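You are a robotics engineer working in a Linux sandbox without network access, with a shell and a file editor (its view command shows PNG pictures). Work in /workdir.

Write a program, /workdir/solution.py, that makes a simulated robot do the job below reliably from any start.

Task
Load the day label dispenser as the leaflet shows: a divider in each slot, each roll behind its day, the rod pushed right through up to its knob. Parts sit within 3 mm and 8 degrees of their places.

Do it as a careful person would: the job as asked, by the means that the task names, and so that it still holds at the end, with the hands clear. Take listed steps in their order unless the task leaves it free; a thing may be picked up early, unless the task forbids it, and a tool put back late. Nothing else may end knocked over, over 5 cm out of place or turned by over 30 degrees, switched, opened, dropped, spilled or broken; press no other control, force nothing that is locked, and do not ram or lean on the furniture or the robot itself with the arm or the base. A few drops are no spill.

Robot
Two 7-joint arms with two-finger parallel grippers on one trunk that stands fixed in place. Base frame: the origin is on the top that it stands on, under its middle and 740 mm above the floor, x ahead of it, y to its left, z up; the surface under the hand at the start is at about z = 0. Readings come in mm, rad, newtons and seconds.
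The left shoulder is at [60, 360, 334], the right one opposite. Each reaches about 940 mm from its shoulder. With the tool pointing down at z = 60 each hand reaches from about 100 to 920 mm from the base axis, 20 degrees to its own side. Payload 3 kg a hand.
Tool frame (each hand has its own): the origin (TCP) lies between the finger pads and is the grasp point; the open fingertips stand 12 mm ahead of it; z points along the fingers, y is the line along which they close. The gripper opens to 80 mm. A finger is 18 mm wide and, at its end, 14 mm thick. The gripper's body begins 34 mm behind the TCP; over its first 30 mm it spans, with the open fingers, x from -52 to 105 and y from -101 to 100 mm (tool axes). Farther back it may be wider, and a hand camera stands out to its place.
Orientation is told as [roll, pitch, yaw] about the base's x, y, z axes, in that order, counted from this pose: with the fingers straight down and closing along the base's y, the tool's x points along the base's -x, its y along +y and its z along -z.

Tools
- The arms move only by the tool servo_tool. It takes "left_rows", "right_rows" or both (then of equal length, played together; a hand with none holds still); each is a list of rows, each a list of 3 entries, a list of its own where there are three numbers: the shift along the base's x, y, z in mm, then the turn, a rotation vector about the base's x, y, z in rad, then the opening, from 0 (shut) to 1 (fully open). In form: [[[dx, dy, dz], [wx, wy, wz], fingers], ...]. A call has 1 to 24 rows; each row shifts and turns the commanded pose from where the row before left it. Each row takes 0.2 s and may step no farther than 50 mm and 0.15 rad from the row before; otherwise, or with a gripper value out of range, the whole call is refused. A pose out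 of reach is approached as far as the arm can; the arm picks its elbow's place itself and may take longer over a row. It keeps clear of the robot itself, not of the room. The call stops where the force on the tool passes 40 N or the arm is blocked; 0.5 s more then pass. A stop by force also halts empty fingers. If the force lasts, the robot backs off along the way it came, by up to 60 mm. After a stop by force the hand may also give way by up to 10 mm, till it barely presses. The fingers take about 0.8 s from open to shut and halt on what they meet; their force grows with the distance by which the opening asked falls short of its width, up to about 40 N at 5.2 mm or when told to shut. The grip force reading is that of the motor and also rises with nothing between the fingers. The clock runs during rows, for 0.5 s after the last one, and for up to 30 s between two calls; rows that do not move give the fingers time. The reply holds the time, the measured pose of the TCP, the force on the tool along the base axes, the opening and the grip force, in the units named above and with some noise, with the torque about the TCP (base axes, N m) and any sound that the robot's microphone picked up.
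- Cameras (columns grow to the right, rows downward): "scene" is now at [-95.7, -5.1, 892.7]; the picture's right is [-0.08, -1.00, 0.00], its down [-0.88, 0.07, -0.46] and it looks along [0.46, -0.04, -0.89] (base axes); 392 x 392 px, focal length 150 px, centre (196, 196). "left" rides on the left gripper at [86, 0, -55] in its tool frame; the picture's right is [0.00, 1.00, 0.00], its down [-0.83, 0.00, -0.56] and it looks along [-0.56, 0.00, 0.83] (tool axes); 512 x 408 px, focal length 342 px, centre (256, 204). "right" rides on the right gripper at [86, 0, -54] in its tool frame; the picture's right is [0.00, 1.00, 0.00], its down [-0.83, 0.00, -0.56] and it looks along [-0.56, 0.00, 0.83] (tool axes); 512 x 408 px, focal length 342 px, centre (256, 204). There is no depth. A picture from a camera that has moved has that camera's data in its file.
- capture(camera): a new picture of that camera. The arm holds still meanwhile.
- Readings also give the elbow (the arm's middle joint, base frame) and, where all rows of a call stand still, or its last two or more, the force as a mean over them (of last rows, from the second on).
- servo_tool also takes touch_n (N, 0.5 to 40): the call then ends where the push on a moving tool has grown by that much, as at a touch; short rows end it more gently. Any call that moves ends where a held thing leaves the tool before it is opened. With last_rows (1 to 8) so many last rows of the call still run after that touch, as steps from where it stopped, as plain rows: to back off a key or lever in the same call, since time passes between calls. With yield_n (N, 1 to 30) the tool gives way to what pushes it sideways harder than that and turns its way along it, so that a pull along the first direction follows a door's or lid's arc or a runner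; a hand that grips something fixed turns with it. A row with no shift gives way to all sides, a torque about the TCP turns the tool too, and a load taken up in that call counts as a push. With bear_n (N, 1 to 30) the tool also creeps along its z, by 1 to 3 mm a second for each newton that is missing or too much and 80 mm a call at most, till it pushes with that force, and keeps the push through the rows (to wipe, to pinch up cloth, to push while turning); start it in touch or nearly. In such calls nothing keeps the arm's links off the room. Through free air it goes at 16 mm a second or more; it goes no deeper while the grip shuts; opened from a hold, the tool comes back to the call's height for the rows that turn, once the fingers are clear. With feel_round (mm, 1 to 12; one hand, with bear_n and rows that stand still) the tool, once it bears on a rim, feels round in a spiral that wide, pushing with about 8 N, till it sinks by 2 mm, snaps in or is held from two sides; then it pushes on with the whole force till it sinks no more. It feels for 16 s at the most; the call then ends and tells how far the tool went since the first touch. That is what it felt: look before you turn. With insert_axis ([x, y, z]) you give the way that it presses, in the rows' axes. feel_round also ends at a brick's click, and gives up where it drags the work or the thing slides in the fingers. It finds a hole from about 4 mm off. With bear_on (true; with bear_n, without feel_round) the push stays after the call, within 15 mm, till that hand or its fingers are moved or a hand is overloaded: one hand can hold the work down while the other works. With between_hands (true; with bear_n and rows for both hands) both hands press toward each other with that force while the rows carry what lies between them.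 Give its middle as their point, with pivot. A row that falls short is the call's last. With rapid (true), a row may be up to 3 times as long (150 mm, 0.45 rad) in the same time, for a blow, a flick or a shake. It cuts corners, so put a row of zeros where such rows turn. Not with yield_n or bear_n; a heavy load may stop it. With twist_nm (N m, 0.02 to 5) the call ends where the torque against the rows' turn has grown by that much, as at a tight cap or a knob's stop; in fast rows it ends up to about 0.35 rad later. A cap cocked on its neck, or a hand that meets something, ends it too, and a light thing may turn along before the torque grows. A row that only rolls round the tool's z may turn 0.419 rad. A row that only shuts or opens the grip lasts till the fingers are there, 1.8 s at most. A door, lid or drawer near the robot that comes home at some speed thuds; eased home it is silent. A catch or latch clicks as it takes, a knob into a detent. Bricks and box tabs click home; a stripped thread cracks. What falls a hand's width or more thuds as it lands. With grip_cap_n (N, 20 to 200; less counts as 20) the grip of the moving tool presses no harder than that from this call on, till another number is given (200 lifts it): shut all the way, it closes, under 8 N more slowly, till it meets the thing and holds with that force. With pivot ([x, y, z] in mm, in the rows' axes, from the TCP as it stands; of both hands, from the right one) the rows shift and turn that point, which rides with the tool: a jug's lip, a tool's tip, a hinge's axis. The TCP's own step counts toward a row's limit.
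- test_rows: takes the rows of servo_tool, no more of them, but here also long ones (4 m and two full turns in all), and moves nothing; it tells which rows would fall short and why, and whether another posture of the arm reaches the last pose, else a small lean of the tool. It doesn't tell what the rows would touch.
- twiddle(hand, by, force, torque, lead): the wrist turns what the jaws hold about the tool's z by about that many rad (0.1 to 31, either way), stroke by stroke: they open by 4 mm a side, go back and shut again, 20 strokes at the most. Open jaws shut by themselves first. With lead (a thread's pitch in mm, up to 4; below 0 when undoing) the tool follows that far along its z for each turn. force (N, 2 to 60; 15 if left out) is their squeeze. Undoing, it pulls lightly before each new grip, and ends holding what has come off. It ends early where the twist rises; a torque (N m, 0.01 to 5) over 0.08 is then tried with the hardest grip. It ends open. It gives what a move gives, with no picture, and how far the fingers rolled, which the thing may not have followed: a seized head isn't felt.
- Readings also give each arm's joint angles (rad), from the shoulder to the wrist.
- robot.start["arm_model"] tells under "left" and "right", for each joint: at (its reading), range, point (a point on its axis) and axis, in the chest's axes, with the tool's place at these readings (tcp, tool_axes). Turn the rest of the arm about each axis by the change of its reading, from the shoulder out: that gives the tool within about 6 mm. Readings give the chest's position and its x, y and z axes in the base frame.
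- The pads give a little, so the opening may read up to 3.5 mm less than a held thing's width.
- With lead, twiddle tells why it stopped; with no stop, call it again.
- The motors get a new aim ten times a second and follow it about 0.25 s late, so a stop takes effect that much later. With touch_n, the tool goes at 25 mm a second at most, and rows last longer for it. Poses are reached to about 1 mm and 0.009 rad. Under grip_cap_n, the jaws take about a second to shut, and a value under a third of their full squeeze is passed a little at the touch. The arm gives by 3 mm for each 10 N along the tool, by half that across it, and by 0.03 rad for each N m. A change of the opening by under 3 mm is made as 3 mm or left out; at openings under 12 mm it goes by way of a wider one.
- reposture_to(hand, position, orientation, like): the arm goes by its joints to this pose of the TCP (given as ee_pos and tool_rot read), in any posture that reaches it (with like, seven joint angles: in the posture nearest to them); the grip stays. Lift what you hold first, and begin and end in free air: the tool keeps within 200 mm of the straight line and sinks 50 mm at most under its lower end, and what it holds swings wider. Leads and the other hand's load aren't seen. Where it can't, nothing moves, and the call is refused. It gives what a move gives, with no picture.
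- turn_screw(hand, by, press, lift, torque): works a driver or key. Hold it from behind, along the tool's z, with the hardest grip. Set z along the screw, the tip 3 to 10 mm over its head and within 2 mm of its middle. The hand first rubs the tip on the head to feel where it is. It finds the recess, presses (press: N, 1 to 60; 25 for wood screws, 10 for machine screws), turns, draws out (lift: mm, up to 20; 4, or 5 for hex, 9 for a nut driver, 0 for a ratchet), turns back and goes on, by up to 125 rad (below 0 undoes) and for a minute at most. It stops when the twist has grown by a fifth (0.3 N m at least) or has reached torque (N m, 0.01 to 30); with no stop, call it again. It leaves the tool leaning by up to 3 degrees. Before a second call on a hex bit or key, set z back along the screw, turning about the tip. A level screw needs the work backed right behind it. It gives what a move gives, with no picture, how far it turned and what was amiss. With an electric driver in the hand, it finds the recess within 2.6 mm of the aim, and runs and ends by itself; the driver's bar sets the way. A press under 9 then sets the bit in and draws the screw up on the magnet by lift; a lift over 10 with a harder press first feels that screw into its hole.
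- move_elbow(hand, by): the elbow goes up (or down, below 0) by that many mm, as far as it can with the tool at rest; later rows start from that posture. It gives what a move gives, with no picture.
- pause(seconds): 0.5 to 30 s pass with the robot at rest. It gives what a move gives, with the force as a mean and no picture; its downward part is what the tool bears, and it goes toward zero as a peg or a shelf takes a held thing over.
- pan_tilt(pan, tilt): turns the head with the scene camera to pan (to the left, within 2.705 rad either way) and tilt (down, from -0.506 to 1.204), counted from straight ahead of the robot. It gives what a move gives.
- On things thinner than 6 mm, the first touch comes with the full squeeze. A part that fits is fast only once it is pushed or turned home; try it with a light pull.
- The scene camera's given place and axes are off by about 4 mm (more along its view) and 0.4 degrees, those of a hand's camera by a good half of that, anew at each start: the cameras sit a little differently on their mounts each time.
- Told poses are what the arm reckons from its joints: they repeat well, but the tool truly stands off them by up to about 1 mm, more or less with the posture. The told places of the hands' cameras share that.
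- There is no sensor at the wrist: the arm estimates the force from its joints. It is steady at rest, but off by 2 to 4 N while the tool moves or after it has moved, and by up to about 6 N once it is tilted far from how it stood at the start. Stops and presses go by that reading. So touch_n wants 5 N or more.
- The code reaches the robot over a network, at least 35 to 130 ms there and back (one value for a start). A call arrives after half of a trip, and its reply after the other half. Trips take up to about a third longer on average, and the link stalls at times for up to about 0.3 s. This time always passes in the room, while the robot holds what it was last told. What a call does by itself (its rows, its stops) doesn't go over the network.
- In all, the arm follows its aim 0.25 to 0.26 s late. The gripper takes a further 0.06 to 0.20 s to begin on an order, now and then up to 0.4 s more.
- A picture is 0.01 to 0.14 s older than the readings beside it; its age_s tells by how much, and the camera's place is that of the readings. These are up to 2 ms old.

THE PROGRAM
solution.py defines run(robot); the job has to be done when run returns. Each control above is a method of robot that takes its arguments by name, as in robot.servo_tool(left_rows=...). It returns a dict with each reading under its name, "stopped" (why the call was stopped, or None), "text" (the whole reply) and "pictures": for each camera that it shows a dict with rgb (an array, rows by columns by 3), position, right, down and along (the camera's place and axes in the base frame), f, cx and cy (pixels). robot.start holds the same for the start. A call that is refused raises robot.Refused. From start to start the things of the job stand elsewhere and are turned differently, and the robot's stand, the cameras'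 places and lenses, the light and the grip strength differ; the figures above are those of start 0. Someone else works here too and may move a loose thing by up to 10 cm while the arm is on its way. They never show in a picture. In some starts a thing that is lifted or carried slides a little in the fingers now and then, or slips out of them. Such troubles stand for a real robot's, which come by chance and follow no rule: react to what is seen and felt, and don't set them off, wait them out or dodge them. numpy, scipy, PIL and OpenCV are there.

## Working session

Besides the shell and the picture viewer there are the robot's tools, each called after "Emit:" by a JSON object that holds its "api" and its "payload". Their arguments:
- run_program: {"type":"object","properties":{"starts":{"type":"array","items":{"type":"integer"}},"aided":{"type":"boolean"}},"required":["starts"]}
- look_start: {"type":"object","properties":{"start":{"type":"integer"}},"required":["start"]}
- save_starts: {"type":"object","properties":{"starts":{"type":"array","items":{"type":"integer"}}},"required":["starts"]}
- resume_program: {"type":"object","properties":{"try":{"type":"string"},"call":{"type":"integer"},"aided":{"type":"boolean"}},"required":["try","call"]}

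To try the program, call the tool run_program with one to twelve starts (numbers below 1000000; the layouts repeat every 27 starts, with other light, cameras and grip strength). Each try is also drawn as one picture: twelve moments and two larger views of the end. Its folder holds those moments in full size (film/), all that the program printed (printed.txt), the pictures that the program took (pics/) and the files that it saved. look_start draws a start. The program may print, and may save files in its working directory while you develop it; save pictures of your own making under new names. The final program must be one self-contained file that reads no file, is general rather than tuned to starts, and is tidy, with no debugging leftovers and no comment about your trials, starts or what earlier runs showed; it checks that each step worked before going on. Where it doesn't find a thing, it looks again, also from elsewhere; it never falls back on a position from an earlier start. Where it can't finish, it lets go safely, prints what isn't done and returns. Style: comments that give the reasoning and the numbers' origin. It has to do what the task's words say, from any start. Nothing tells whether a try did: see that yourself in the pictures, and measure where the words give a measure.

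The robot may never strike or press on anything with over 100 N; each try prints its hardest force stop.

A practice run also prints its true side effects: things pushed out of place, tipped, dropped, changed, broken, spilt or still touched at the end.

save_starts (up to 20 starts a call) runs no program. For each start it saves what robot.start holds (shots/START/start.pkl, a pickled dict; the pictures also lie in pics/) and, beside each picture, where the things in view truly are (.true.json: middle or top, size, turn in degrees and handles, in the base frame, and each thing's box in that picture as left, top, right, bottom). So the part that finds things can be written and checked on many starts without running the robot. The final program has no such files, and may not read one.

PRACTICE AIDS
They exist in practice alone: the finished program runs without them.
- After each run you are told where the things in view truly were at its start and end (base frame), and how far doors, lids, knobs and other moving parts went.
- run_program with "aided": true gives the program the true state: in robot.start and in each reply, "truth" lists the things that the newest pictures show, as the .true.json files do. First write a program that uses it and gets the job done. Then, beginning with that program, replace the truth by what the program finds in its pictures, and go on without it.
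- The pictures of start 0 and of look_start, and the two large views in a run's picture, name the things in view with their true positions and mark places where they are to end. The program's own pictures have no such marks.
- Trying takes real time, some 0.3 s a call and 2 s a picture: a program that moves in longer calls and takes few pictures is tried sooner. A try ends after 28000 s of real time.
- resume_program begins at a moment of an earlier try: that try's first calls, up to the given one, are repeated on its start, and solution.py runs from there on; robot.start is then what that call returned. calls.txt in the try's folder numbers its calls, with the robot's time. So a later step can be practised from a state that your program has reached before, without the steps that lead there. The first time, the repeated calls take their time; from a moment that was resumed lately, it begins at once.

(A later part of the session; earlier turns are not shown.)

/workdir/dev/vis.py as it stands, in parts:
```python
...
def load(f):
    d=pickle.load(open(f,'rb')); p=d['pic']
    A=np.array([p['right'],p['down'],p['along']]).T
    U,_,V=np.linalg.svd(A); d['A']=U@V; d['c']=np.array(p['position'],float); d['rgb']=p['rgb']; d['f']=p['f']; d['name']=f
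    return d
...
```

```bash
cd /workdir; cat > dev/p1_vision.py <<'E'
import cv2
import numpy as np
from scipy.optimize import least_squares
from scipy.spatial import ConvexHull
from scipy.spatial.transform import Rotation

# ---------------------------------------------------------------- the parts
# Lengths are in mm and were measured in calibrated hand-camera pictures.
# Dispenser frame: origin on the counter under the middle of the rod's line,
# X to the back, Y toward Monday, Z up. Dividers and rolls have their origin in
# their hole and y along it; the rod has its origin at its tip, y toward it.
DAYS = ("Monday", "Tuesday", "Wednesday", "Thursday", "Friday", "Saturday", "Sunday")
COLOURS = np.array([(30, 70, 170), (215, 185, 25), (175, 35, 35), (100, 60, 40),
                    (35, 115, 50), (205, 100, 25)], float)  # Monday to Saturday; Sunday is black
PITCH = 33.0                                      # from one day's bay to the next
LABEL_HALF = 15.1                                 # half the width of a day's patch on the front
LABEL_EDGES = ((-60.34, 12.76), (-41.79, 29.60))  # (X, Z) of its lower and upper edge
SLOT_RIM = 31.0                                   # height of the slots' mouths
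DIVIDER_SEAT = 46.0                               # height of a seated divider's hole
DIVIDER_FOOT = 41.0                               # from its hole down to its lower edge
DIVIDER_HALF = 33.0                               # half its width; the slot is 1.3 longer than the divider
ROLL_SEAT = 45.0                                  # height of a seated roll's axis
ROLL_RADIUS, ROLL_HALF = 26.5, 13.0
WALL = 121.0                                      # |Y| of the end walls' outer faces
HOLE = 45.5                                       # height of the rod's holes in them
SHAFT, SHAFT_RADIUS = 256.0, 4.5                  # from the rod's tip to its knob
KNOB, KNOB_RADIUS = 26.0, 12.0
TRAY = 4.0                                        # a tray's floor over the counter

X, Y, Z = np.eye(3)


def unit(v):
    return v / np.maximum(np.linalg.norm(v, axis=-1, keepdims=True), 1e-9)


def turn(vector):
    return Rotation.from_rotvec(vector).as_matrix()


class Pose:
    """A place and three axes (the columns of R)."""

    def __init__(self, p=(0, 0, 0), R=np.eye(3)):
        self.p, self.R = np.array(p, float), np.array(R, float)

    def __call__(self, points):
        return np.asarray(points, float) @ self.R.T + self.p

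    def __matmul__(self, other):
        return Pose(self(other.p), self.R @ other.R)

    def inverse(self):
        return Pose(-self.p @ self.R, self.R.T)

    def shifted(self, by):
        return Pose(self.p + by, self.R)

    def nudged(self, six):
        """Shifted and turned in its own axes."""
        return self @ Pose(six[:3], turn(six[3:6]))

    @property
    def yaw(self):
        return np.arctan2(-self.R[0, 1], self.R[1, 1])


def upright(p, yaw):
    return Pose(p, turn(Z * yaw))


# A shape tells, for an eye at a given place in the part's frame, the convex
# pieces whose outlines show. Each comes with the way (in RGB) in which the
# picture changes from outside to inside, or with None where that isn't known.
LIGHTER = unit(np.ones(3))
TINTS = unit(COLOURS - COLOURS.mean(1, keepdims=True))


def ring(radius, count=32):
    angles = np.arange(count) * 2 * np.pi / count
    return radius * np.c_[np.cos(angles), np.sin(angles)]


def prism(outline, y0, y1):
    return np.array([(x, y, z) for y in (y0, y1) for x, z in outline])


def label_shape(eye):
    return [(prism(LABEL_EDGES, (3 - k) * PITCH - LABEL_HALF, (3 - k) * PITCH + LABEL_HALF), TINTS[k])
            for k in range(6)]


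# A 66 x 26 foot with square corners that tapers to an arc of radius 23 round the hole; 3 thick.
DIVIDER = prism(np.r_[ring(23.0)[:17], [(s * DIVIDER_HALF, z) for s in (-1, 1) for z in (-15, -DIVIDER_FOOT)]],
                -1.5, 1.5)


def divider_shape(eye):
    return [(DIVIDER, LIGHTER)]


def roll_shape(day):
    def shape(eye):
        # The colour ends 1.5 short of a side, at a white margin, unless the coloured side itself shows.
        ends = [s * (ROLL_HALF if s * eye[1] > 2 * ROLL_HALF else ROLL_HALF - 1.5) for s in (-1, 1)]
        return [(prism(ring(ROLL_RADIUS), *ends), TINTS[day] if day < 6 else -LIGHTER)]
    return shape


ROD_KNOB = prism(ring(KNOB_RADIUS, 16), -SHAFT - KNOB, -SHAFT)
ROD_SHAFT = np.r_[prism(ring(SHAFT_RADIUS, 16), -SHAFT, -5), prism(ring(1.5, 8), -5, 0)]


def rod_shape(eye):
    return [(ROD_KNOB, TINTS[2]), (ROD_SHAFT, None)]  # the steel mirrors whatever is around it


# ---------------------------------------------------------------- seeing
FINGER_ROW = 280  # the fingers hide picture rows beyond this one


class View:
    """A hand camera's picture, with its colour cast and exposure taken out."""

    def __init__(self, picture, mount):
        u, _, v = np.linalg.svd(np.array([picture[k] for k in ("right", "down", "along")]).T)
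        self.told, self.mount = Pose(picture["position"], u @ v), mount
        self.f, self.centre = picture["f"], np.array([picture["cx"], picture["cy"]]) - 0.5
        rgb = cv2.GaussianBlur(picture["rgb"].astype(np.float32), (0, 0), 0.7)
        self.size = np.array(rgb.shape[1::-1])
        pixels = rgb[::4, ::4].reshape(-1, 3) + 1
        grey = pixels.mean(1)
        # Counter and trays are grey and fill most of any picture.
        cast = np.median((pixels / grey[:, None])[(grey > np.percentile(grey, 30)) & (grey < 245)], axis=0)
        self.rgb = (rgb / cast * 200 / np.percentile(grey, 95)).astype(np.float32)

    @property
    def camera(self):
        return self.told.nudged(self.mount)

    def project(self, points, camera=None):
        q = (camera or self.camera).inverse()(points)
        return self.centre + self.f * q[..., :2] / np.maximum(q[..., 2:], 1.0)

    def at_height(self, pixels, z):
        """Where the sight lines through these pixels pass the height z."""
        camera, pixels = self.camera, np.asarray(pixels, float)
        rays = np.concatenate([(pixels - self.centre) / self.f, np.ones_like(pixels[..., :1])], -1) @ camera.R.T
        return camera.p + rays * (z - camera.p[2]) / np.minimum(rays[..., 2:], -0.05)

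    def shows(self, pixels, margin=4, rows=FINGER_ROW):
        return ((pixels > margin) & (pixels < np.minimum(self.size - 1 - margin, (np.inf, rows)))).all(-1)

    def sample(self, pixels):
        pixels = np.asarray(pixels, np.float32)
        return cv2.remap(self.rgb, pixels[..., 0], pixels[..., 1], cv2.INTER_LINEAR, borderMode=cv2.BORDER_REPLICATE)

    def steps(self, pixels, inward, ways, reach):
        """Offset and height of the clearest colour step across each outline point."""
        s = np.arange(-reach - 1, reach + 1.01, 0.5)
        line = pixels[:, None] + s[:, None] * inward[:, None]
        along = inward[:, None, ::-1] * (1, -1)
        profile = sum(self.sample(line + side * along) for side in (-1, 0, 1)) / 3
        change = profile[:, 2:] - profile[:, :-2]
        rise = np.where(ways.any(1)[:, None], (change * ways[:, None]).sum(2), np.linalg.norm(change, axis=2))
        # Of two like steps the nearer is meant.
        k = 1 + np.argmax(rise[:, 1:-1] / (1 + (s[2:-2] / reach) ** 2), axis=1)
        a, b, c = (rise[np.arange(len(k)), k + d] for d in (-1, 0, 1))
        offset = s[1:-1][k] + 0.5 * np.clip(0.5 * (a - c) / np.minimum(a - 2 * b + c, -1e-6), -1, 1)
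        return offset, b * ((b >= a) & (b >= c))

    def outline(self, shape, pose, rows=FINGER_ROW):
        """Points every 3 pixels on the shape's outline: in the part, in the picture, inward, and their colour way."""
        found = []
        for corners, way in shape(pose.inverse()(self.camera.p)):
            depth = self.camera.inverse()(pose(corners))[:, 2]
            if depth.min() < 10:
                continue
            pixels = self.project(pose(corners))
            a = ConvexHull(pixels, qhull_options="QJ").vertices
            b = np.roll(a, -1)
            length = np.linalg.norm(pixels[b] - pixels[a], axis=1)
            ends = np.cumsum(length)
            marks = np.arange(1.5, ends[-1], max(3.0, ends[-1] / 600))
            side = np.searchsorted(ends, marks)
            a, b, t = a[side], b[side], 1 - (ends[side] - marks) / length[side]
            t = t * depth[a] / (t * depth[a] + (1 - t) * depth[b])  # even steps in the picture, not in the part
            points = corners[a] + t[:, None] * (corners[b] - corners[a])
            inward = unit(pixels[b] - pixels[a])[:, ::-1] * (-1, 1)
            ways = np.tile(np.zeros(3) if way is None else way, (len(t), 1))
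            found.append(np.c_[points, self.project(pose(points)), inward, ways])
        found = np.concatenate(found + [np.zeros((0, 10))])
        return np.split(found[self.shows(found[:, 3:5], rows=rows)], (3, 5, 7), axis=1)


def fit(views, shape, pose, spread, reaches=(6, 4, 2, 2), rows=FINGER_ROW, mount=None):
    """Moves a shape until its outline lies on the edges in the pictures.

    spread tells how far it may be off (mm and rad in its own axes; 0 holds it).
    With mount, the camera's seat on the hand is fitted too, and changed in place.
    Gives the pose and the share of the outline that lies on an edge.
    """
    spread = np.r_[spread, np.zeros(6) if mount is None else (3, 3, 3, 0.01, 0.01, 0.01)]
    free = spread > 0
    x, share = np.zeros(12), 0.0
    seats = [view.camera for view in views]

    def misses(values, seen):
        x[free] = values * spread[free]
        now = pose.nudged(x[:6])
        return np.concatenate([((view.project(now(points), seat.nudged(x[6:])) - pixels) * inward).sum(1)
                               for view, seat, points, pixels, inward in seen] + [0.5 * values])

    before = None if mount is None else mount.copy()
    for reach in reaches:
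        seen, total = [], 0
        for view, seat in zip(views, seats):
            points, pixels, inward, ways = view.outline(shape, pose.nudged(x[:6]), rows)
            total += len(points)
            if len(points):
                offset, height = view.steps(pixels, inward, ways, reach)
                clear = height > 4  # twice the grain of a noisy camera
                seen.append((view, seat, points[clear], (pixels + offset[:, None] * inward)[clear], inward[clear]))
        if sum(len(s[2]) for s in seen) < 15:
            return pose, 0.0
        result = least_squares(misses, x[free] / spread[free], args=(seen,), loss="soft_l1", f_scale=0.5, max_nfev=12)
        share = np.sum(np.abs(misses(result.x, seen)[:-free.sum()]) < 1.0) / total
        if mount is not None:
            mount[:] = before + x[6:]
    return pose.nudged(x[:6]), share


def colour_classes(view):
    """For each pixel the day (0 to 5) whose colour it has, else -1."""
    def chroma(rgb):
        return rgb / (rgb.sum(-1, keepdims=True) + 15) - rgb.mean(-1, keepdims=True) / (rgb.sum(-1, keepdims=True) + 15)
    seen, known = chroma(view.rgb), chroma(COLOURS)
    distance = np.linalg.norm(seen[:, :, None] - known, axis=-1)
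    day = distance.argmin(-1)
    return np.where(distance.min(-1) < 0.55 * np.linalg.norm(known, axis=1)[day], day, -1)


def blobs(view, mask, z, areas, gap=0.0):
    """Outlines (pixels) of the patches of a mask whose area, if they lie at height z, is within areas (mm^2).

    Gaps of up to gap mm within a patch are bridged.
    """
    mask = mask[:FINGER_ROW].astype(np.uint8)
    width = int(gap * view.f / (view.camera.p[2] - z)) | 1
    mask = cv2.morphologyEx(mask, cv2.MORPH_CLOSE, cv2.getStructuringElement(cv2.MORPH_ELLIPSE, (width, width)))
    found = []
    for contour in cv2.findContours(mask, cv2.RETR_EXTERNAL, cv2.CHAIN_APPROX_SIMPLE)[0]:
        hull = cv2.convexHull(contour)[:, 0].astype(float)
        if len(hull) > 2 and areas[0] < cv2.contourArea(view.at_height(hull, z)[:, :2].astype(np.float32)) < areas[1]:
            found.append(hull)
    return found


def middle(hull):
    return np.array(cv2.minAreaRect(hull.astype(np.float32))[0])


def match_blob(view, hull, shape, pose, spread):
    """Moves a shape until it spans a blob in each of 24 directions. Gives the pose and the mean miss in mm."""
    directions, spread = ring(1.0, 24), np.array(spread, float)
    free, x = spread > 0, np.zeros(6)
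    span = (hull @ directions.T).max(0) + 0.5
    corners = shape(pose.inverse()(view.camera.p))[0][0]

    def misses(values):
        x[free] = values * spread[free]
        return np.r_[(view.project(pose.nudged(x)(corners)) @ directions.T).max(0) - span, 0.3 * values]

    result = least_squares(misses, np.zeros(free.sum()), loss="soft_l1", max_nfev=25)
    miss = np.abs(misses(result.x)[:24]).mean() * np.linalg.norm(pose.p - view.camera.p) / view.f
    return pose.nudged(x), miss


def find_dispenser(view):
    """The dispenser's pose from the row of day patches on its front, or None."""
    x, z = np.mean(LABEL_EDGES, axis=0)
    classes = colour_classes(view)
    patches = [(day, view.at_height(middle(hull), z)) for day in range(6)
               for hull in blobs(view, classes == day, z, (200, 1100), gap=2)]  # one is 30 x 25
    best, best_share = None, 0.6
    for day, a in patches:
        for other, b in patches:
            if 2 <= other - day <= 3 and abs(np.linalg.norm(a - b) - (other - day) * PITCH) < 6:
                R = turn(Z * np.arctan2(b[0] - a[0], a[1] - b[1]))
                guess = Pose(a - R @ (x, (3 - day) * PITCH, z), R)
                if best is None or np.linalg.norm(guess.p - best.p) > 8:
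                    pose, share = fit([view], label_shape, guess, (5, 5, 2, 0, 0, 0.1))
                    if share > best_share and abs(pose.p[2]) < 10:
                        best, best_share = pose, share
    return best
E
cat > dev/t1.py <<'E'
import sys,glob,pickle,time; sys.path.insert(0,'dev')
from p1_vision import *
np.set_printoptions(suppress=True,linewidth=200,precision=2)
for run in sorted(glob.glob('runs/008*')):
    print(run)
    for f in sorted(glob.glob(run+'/*.pkl')):
        d=pickle.load(open(f,'rb')); v=View(d['pic'],np.zeros(6)); t0=time.time()
        D=find_dispenser(v); t=[t for t in d['truth'] if 'dispenser' == t['name'][-9:]]
        if D is None: print('  ',f.split('/')[-1],'none',end=';'); continue
        sh=fit([v],label_shape,D,(5,5,2,0,0,.1),(2,))[1]
        e=D((-8.9,0,0))-np.r_[t[0]['centre'][:2],0] if t else None
        print('  ',f.split('/')[-1],e,round(np.degrees(D.yaw)-90-t[0]['yaw'],2) if t else '',round(sh,2),round(time.time()-t0,2))
E
python dev/t1.py 2>&1 | head -120
```

```text
runs/008_start1
   dv0.pkl [-0.56 -0.43  4.16] -0.5 0.76 0.12
   dv1.pkl [-0.34 -0.52  4.23] -0.49 0.74 0.08
   dv2.pkl [-0.09 -0.54  4.12] -0.5 0.81 0.07
   dv3.pkl [-0.04 -0.41  4.01] -0.51 0.75 0.07
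   dv4.pkl [-0.03 -0.55  3.93] -0.5 0.73 0.07
   dv5.pkl [ 0.28 -0.42  3.79] -0.51 0.76 0.07
   end.pkl [-0.77 -0.25  3.83] -0.46 0.76 0.24
   ov.pkl none;   ovl.pkl none;   rl0.pkl [-0.03 -3.22 -6.03] -0.54 0.74 0.09
   rl1.pkl [ 0.07 -3.21 -6.13] -0.53 0.72 0.13
   rl2.pkl [ 0.47 -3.21 -6.64] -0.52 0.71 0.12
   rl3.pkl [ 0.64 -3.37 -6.74] -0.54 0.7 0.23
   rl4.pkl [ 0.84 -3.41 -6.92] -0.51 0.72 0.22
   rl5.pkl [ 0.89 -3.3  -7.18] -0.48 0.71 0.2
   rl6.pkl [ 1.02 -3.47 -7.36] -0.45 0.69 0.14
   rod0.pkl none;   rod1.pkl none;   rod2.pkl none;   rod3.pkl none;   rod4.pkl none;   rod5.pkl none;   rod6.pkl none;   rod7.pkl none;runs/008_start10
   dv0.pkl [-2.09 -1.63  3.67] 0.32 0.76 0.07
   dv1.pkl [-2.2  -1.17  3.37] 0.32 0.78 0.07
   dv2.pkl [-2.08 -1.41  3.6 ] 0.35 0.8 0.07
   dv3.pkl [-2.02 -1.63  3.65] 0.3 0.79 0.07
   dv4.pkl [-1.85 -1.44  3.68] 0.33 0.82 0.07
   dv5.pkl [-1.65 -1.31  3.98] 0.34 0.82 0.07
   end.pkl [-3.1  -1.06  3.5 ] 0.36 0.76 0.12
   lostr0.pkl none;   ov.pkl none;   ovl.pkl none;   rl0.pkl [-1.81 -1.12 -2.79] 0.21 0.68 0.08
   rl1.pkl [-1.59 -1.15 -2.97] 0.17 0.7 0.07
   rl2.pkl [-1.58 -1.19 -2.99] 0.19 0.71 0.12
   rl3.pkl [-1.22 -1.14 -2.89] 0.18 0.76 0.18
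   rl4.pkl [-1.55 -1.2  -2.92] 0.18 0.76 0.24
   rl5.pkl [-1.09 -1.23 -2.97] 0.19 0.75 0.16
   rl6.pkl [-1.21 -0.83 -2.88] 0.24 0.66 0.2
   rod0.pkl none;   rod1.pkl none;   rod2.pkl none;   rod3.pkl none;   rod4.pkl none;   rod5.pkl none;   rod6.pkl none;   rod7.pkl none;runs/008_start2
   dv0.pkl [-0.81  0.27 -2.24] -0.26 0.72 0.07
   dv1.pkl [-1.05  0.27 -1.94] -0.29 0.7 0.07
   dv2.pkl [-0.81  0.48 -1.92] -0.31 0.73 0.07
   dv3.pkl [-0.92  0.35 -1.61] -0.32 0.76 0.07
   dv4.pkl [-1.07  0.48 -1.72] -0.22 0.76 0.07
   dv5.pkl [-0.96  0.51 -1.73] -0.21 0.73 0.07
   end.pkl [-0.63  0.54 -1.35] -0.18 0.73 0.08
   ov.pkl none;   ovl.pkl none;   rl0.pkl [ 0.5  -2.68 -2.23] -0.21 0.72 0.07
   rl1.pkl [ 0.54 -2.44 -1.9 ] -0.21 0.7 0.08
   rl2.pkl [ 0.93 -2.55 -2.25] -0.18 0.8 0.09
   rl3.pkl [ 0.11 -2.25 -2.35] -0.24 0.86 0.15
   rl4.pkl [ 0.62 -2.55 -2.62] -0.19 0.72 0.22
   rl5.pkl [ 0.5  -2.4  -2.41] -0.21 0.66 0.18
   rl6.pkl [ 0.56 -2.48 -3.52] -0.21 0.72 0.17
   rod0.pkl none;   rod1.pkl none;   rod2.pkl none;   rod3.pkl none;   rod4.pkl none;   rod5.pkl none;   rod6.pkl none;   rod7.pkl none;runs/008_start3
   dv0.pkl [ 2.17 -1.64 -1.2 ] -0.12 0.76 0.07
   dv1.pkl [ 2.28 -1.72 -1.39] -0.16 0.78 0.07
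   dv2.pkl [ 2.57 -1.47 -1.45] -0.14 0.87 0.07
   dv3.pkl [ 2.25 -1.62 -1.57] -0.16 0.89 0.07
   dv4.pkl [ 2.21 -1.52 -1.74] -0.11 0.83 0.07
   dv5.pkl [ 2.37 -1.41 -1.79] -0.08 0.84 0.07
   end.pkl [ 2.04 -1.44 -1.26] -0.17 0.91 0.11
   lostr5.pkl none;   ov.pkl none;   ovl.pkl none;   rl0.pkl [ 1.99 -2.82  0.11] -0.21 0.73 0.07
   rl1.pkl [ 2.11 -2.74  0.43] -0.2 0.78 0.08
   rl2.pkl [ 1.99 -2.56  0.42] -0.15 0.8 0.13
   rl3.pkl [ 1.96 -2.72  0.56] -0.18 0.74 0.25
   rl4.pkl [ 1.96 -2.65  0.81] -0.21 0.72 0.29
   rl5.pkl none;   rl6.pkl [ 2.02 -2.56  0.56] -0.15 0.72 0.13
   rod0.pkl none;   rod1.pkl none;   rod2.pkl none;   rod3.pkl none;   rod4.pkl none;   rod5.pkl none;   rod6.pkl none;   rod7.pkl none;runs/008_start4
   dv0.pkl [ 2.22 -2.29  0.74] 0.38 0.77 0.07
   dv1.pkl [ 1.86 -2.38  1.01] 0.39 0.81 0.07
   dv2.pkl [ 1.77 -2.08  0.55] 0.44 0.77 0.07
   dv3.pkl [ 1.6  -2.19  0.68] 0.41 0.82 0.07
   dv4.pkl [ 1.32 -2.31  0.64] 0.39 0.71 0.07
   dv5.pkl [ 1.21 -2.29  0.17] 0.4 0.73 0.07
   end.pkl [ 1.84 -2.85  0.84] 0.35 0.65 0.16
   ov.pkl none;   ovl.pkl none;   rl0.pkl [-0.91 -2.31  1.44] 0.17 0.7 0.07
   rl1.pkl [-0.81 -2.22  1.13] 0.17 0.63 0.07
   rl2.pkl [-0.87 -2.47  1.41] 0.17 0.71 0.1
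   rl3.pkl [-1.   -2.17  1.15] 0.17 0.68 0.22
   rl4.pkl [-0.9  -2.1   1.01] 0.18 0.68 0.3
   rl5.pkl [-1.14 -2.13  1.09] 0.21 0.82 0.23
   rl6.pkl [-1.22 -2.25  1.  ] 0.18 0.69 0.14
   rod0.pkl none;   rod1.pkl none;   rod2.pkl none;   rod3.pkl none;   rod4.pkl none;   rod5.pkl none;   rod6.pkl none;   rod7.pkl none;runs/008_start7
   dv0.pkl [ 0.07 -2.06  1.97] 0.31 0.71 0.07
   dv1.pkl [ 0.11 -2.06  1.81] 0.33 0.74 0.07
   dv2.pkl [ 0.25 -2.19  1.84] 0.38 0.73 0.07
   dv3.pkl [ 0.15 -1.95  1.66] 0.36 0.72 0.07
   dv4.pkl [ 0.23 -1.81  1.41] 0.34 0.78 0.07
   dv5.pkl [ 0.32 -1.74  1.3 ] 0.34 0.73 0.08
   end.pkl [-0.06 -1.88  1.65] 0.29 0.78 0.21
   ov.pkl none;   ovl.pkl none;   rl0.pkl [-1.41  2.76  3.12] 0.62 0.72 0.08
   rl1.pkl [-1.57  2.35  3.04] 0.59 0.73 0.09
   rl2.pkl [-1.31  2.58  2.7 ] 0.59 0.71 0.14
   rl3.pkl [-1.47  2.3   2.76] 0.59 0.7 0.19
   rl4.pkl [-1.63  2.44  2.7 ] 0.59 0.73 0.18
   rl5.pkl [-1.88  2.73  2.31] 0.62 0.71 0.1
   rl6.pkl [-1.73  2.89  2.58] 0.6 0.69 0.1
   rod0.pkl none;   rod1.pkl none;   rod2.pkl none;   rod3.pkl none;   rod4.pkl none;   rod5.pkl none;   rod6.pkl none;   rod7.pkl none;
```

```bash
cd /workdir; cat > dev/dbg.py <<'E'
import numpy as np, cv2
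from PIL import Image
def overlay(view,items,S=3,crop=None,raw=None):
    im=cv2.resize(np.clip(view.rgb,0,255).astype(np.uint8) if raw is None else raw,None,fx=S,fy=S,interpolation=cv2.INTER_CUBIC)
    allp=[]
    for shape,pose,rows in items:
        P,uv,n,w=view.outline(shape,pose,rows)
        if not len(P): continue
        off,h=view.steps(uv,n,w,2); allp.append(uv)
        for p,o,hh,nn in zip(uv,off,h,n):
            c=(0,255,0) if hh>4 and abs(o)<1 else (255,0,255) if hh>4 else (0,255,255)
            cv2.circle(im,tuple(np.round(((p+.5)*S-.5)*16).astype(int)),16,c,-1,cv2.LINE_AA,4)
    if crop and allp:
        a=np.concatenate(allp); c=(a.min(0)+a.max(0))/2*S; w,h=crop
        im=cv2.getRectSubPix(im,(w,h),(float(round(c[0]))+.5,float(round(c[1]))+.5))
    return im[::-1,::-1]
def sheet(ims,cols,out='/tmp/a.png'):
    h=max(i.shape[0] for i in ims);w=max(i.shape[1] for i in ims)
    W=np.zeros((h*((len(ims)+cols-1)//cols),w*cols,3),np.uint8)
    for k,i in enumerate(ims): W[k//cols*h:k//cols*h+i.shape[0],k%cols*w:k%cols*w+i.shape[1]]=i
    Image.fromarray(W).save(out)
E
cat > dev/t2.py <<'E'
import sys,glob,pickle,time; sys.path.insert(0,'dev')
from p1_vision import *; from dbg import *
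ims=[]
for f in ['runs/008_start4/rl1.pkl','runs/008_start4/end.pkl','runs/008_start2/dv1.pkl','runs/008_start7/rl6.pkl']:
    d=pickle.load(open(f,'rb')); v=View(d['pic'],np.zeros(6)); D=find_dispenser(v)
    ims.append(overlay(v,[(label_shape,D,280)],4,(1600,260)))
sheet(ims,1)
E
python dev/t2.py
```

```text
(no output)
```

View /tmp/a.png

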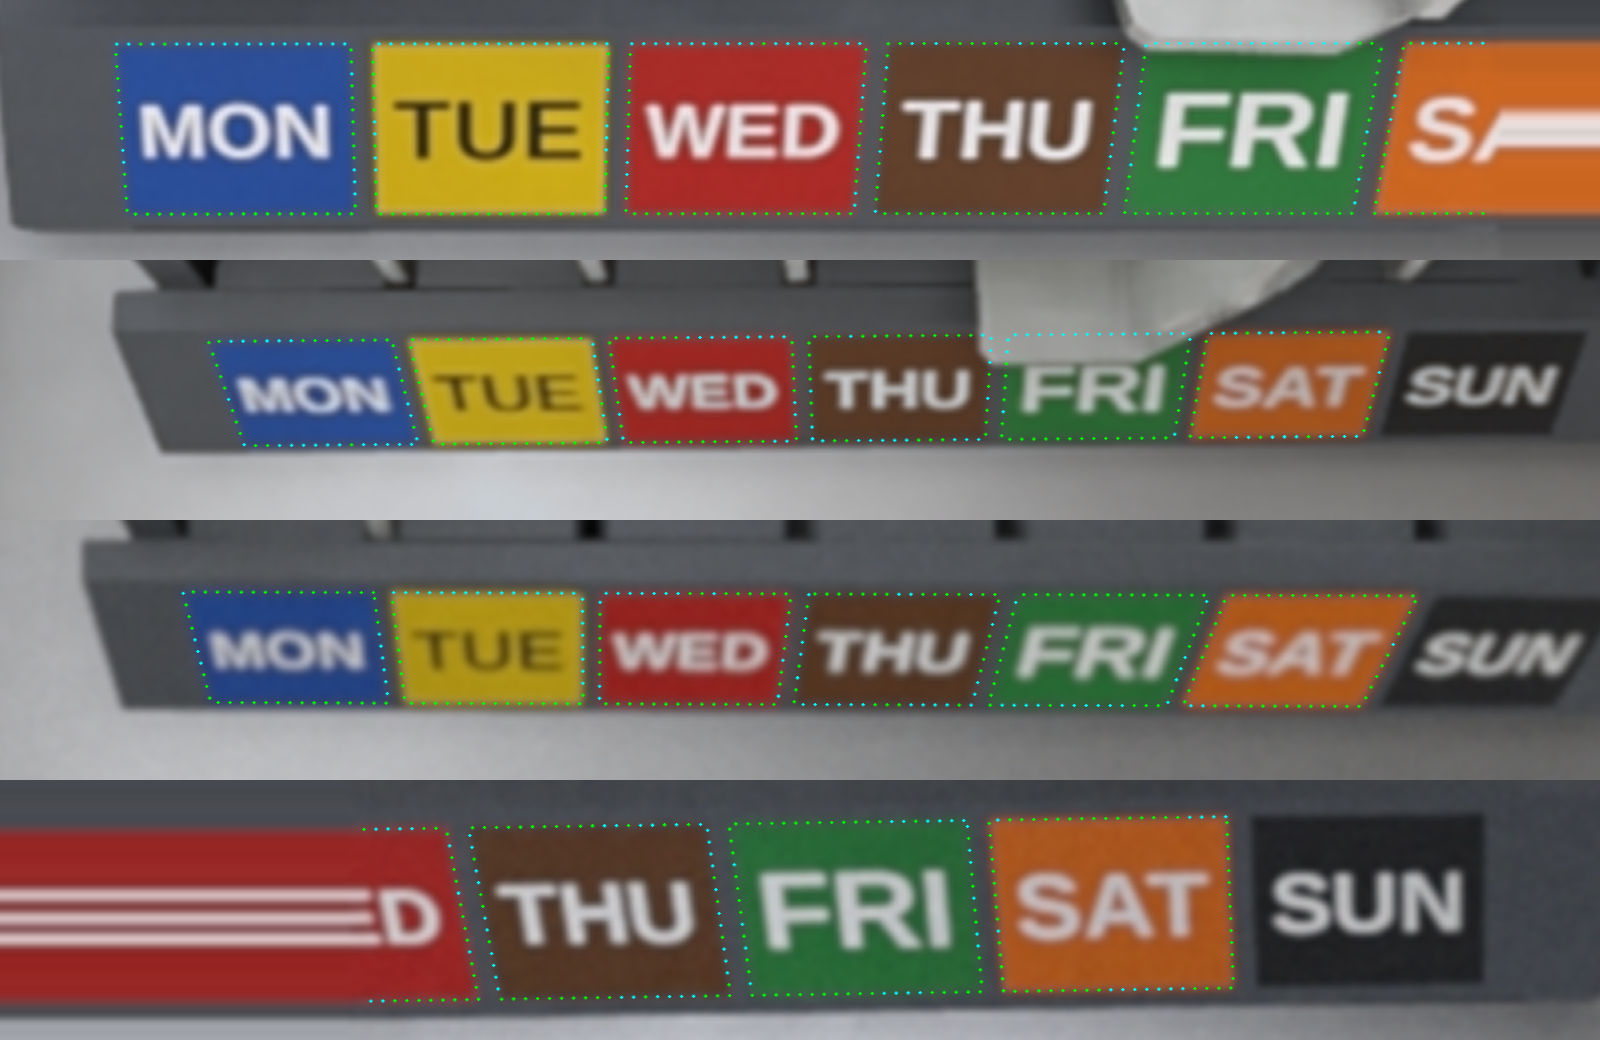

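```bash
cd /workdir; python - <<'E'
s=open('dev/p1_vision.py').read()
old=s[s.index("        # Of two like steps"):s.index("    def outline(")]
new='''        peaks = rise[:, 1:-1] * ((rise[:, 1:-1] >= rise[:, :-2]) & (rise[:, 1:-1] >= rise[:, 2:]))
        k = np.argmax(peaks / (1 + (s[2:-2] / reach) ** 2), axis=1)  # of two like steps the nearer is meant
        a, b, c = (rise[np.arange(len(k)), k + d] for d in (0, 1, 2))
        offset = s[2:-2][k] + 0.5 * np.clip(0.5 * (a - c) / np.minimum(a - 2 * b + c, -1e-6), -1, 1)
        return offset, peaks[np.arange(len(k)), k]

'''
open('dev/p1_vision.py','w').write(s.replace(old,new))
E
cat > dev/t3.py <<'E'
import sys,glob,pickle,time; sys.path.insert(0,'dev')
from p1_vision import *; from dbg import *
ims=[]
pal=np.r_[COLOURS,[[255,255,255]]].astype(np.uint8)
for f in ['runs/008_start%d/ovl.pkl'%s for s in (1,2,3,4,7,10)]:
    d=pickle.load(open(f,'rb')); v=View(d['pic'],np.zeros(6))
    c=colour_classes(v)
    ims+= [np.clip(v.rgb,0,255).astype(np.uint8)[::-1,::-1],pal[c][::-1,::-1]]
sheet(ims,4)
E
python dev/t3.py; python dev/t1.py | grep -v none | awk '{print $(NF-1)}' | sort -n | sed -n '7,12p;$p'
```

```text
0.95
0.95
0.96
0.96
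0.97
0.97
1.0
```

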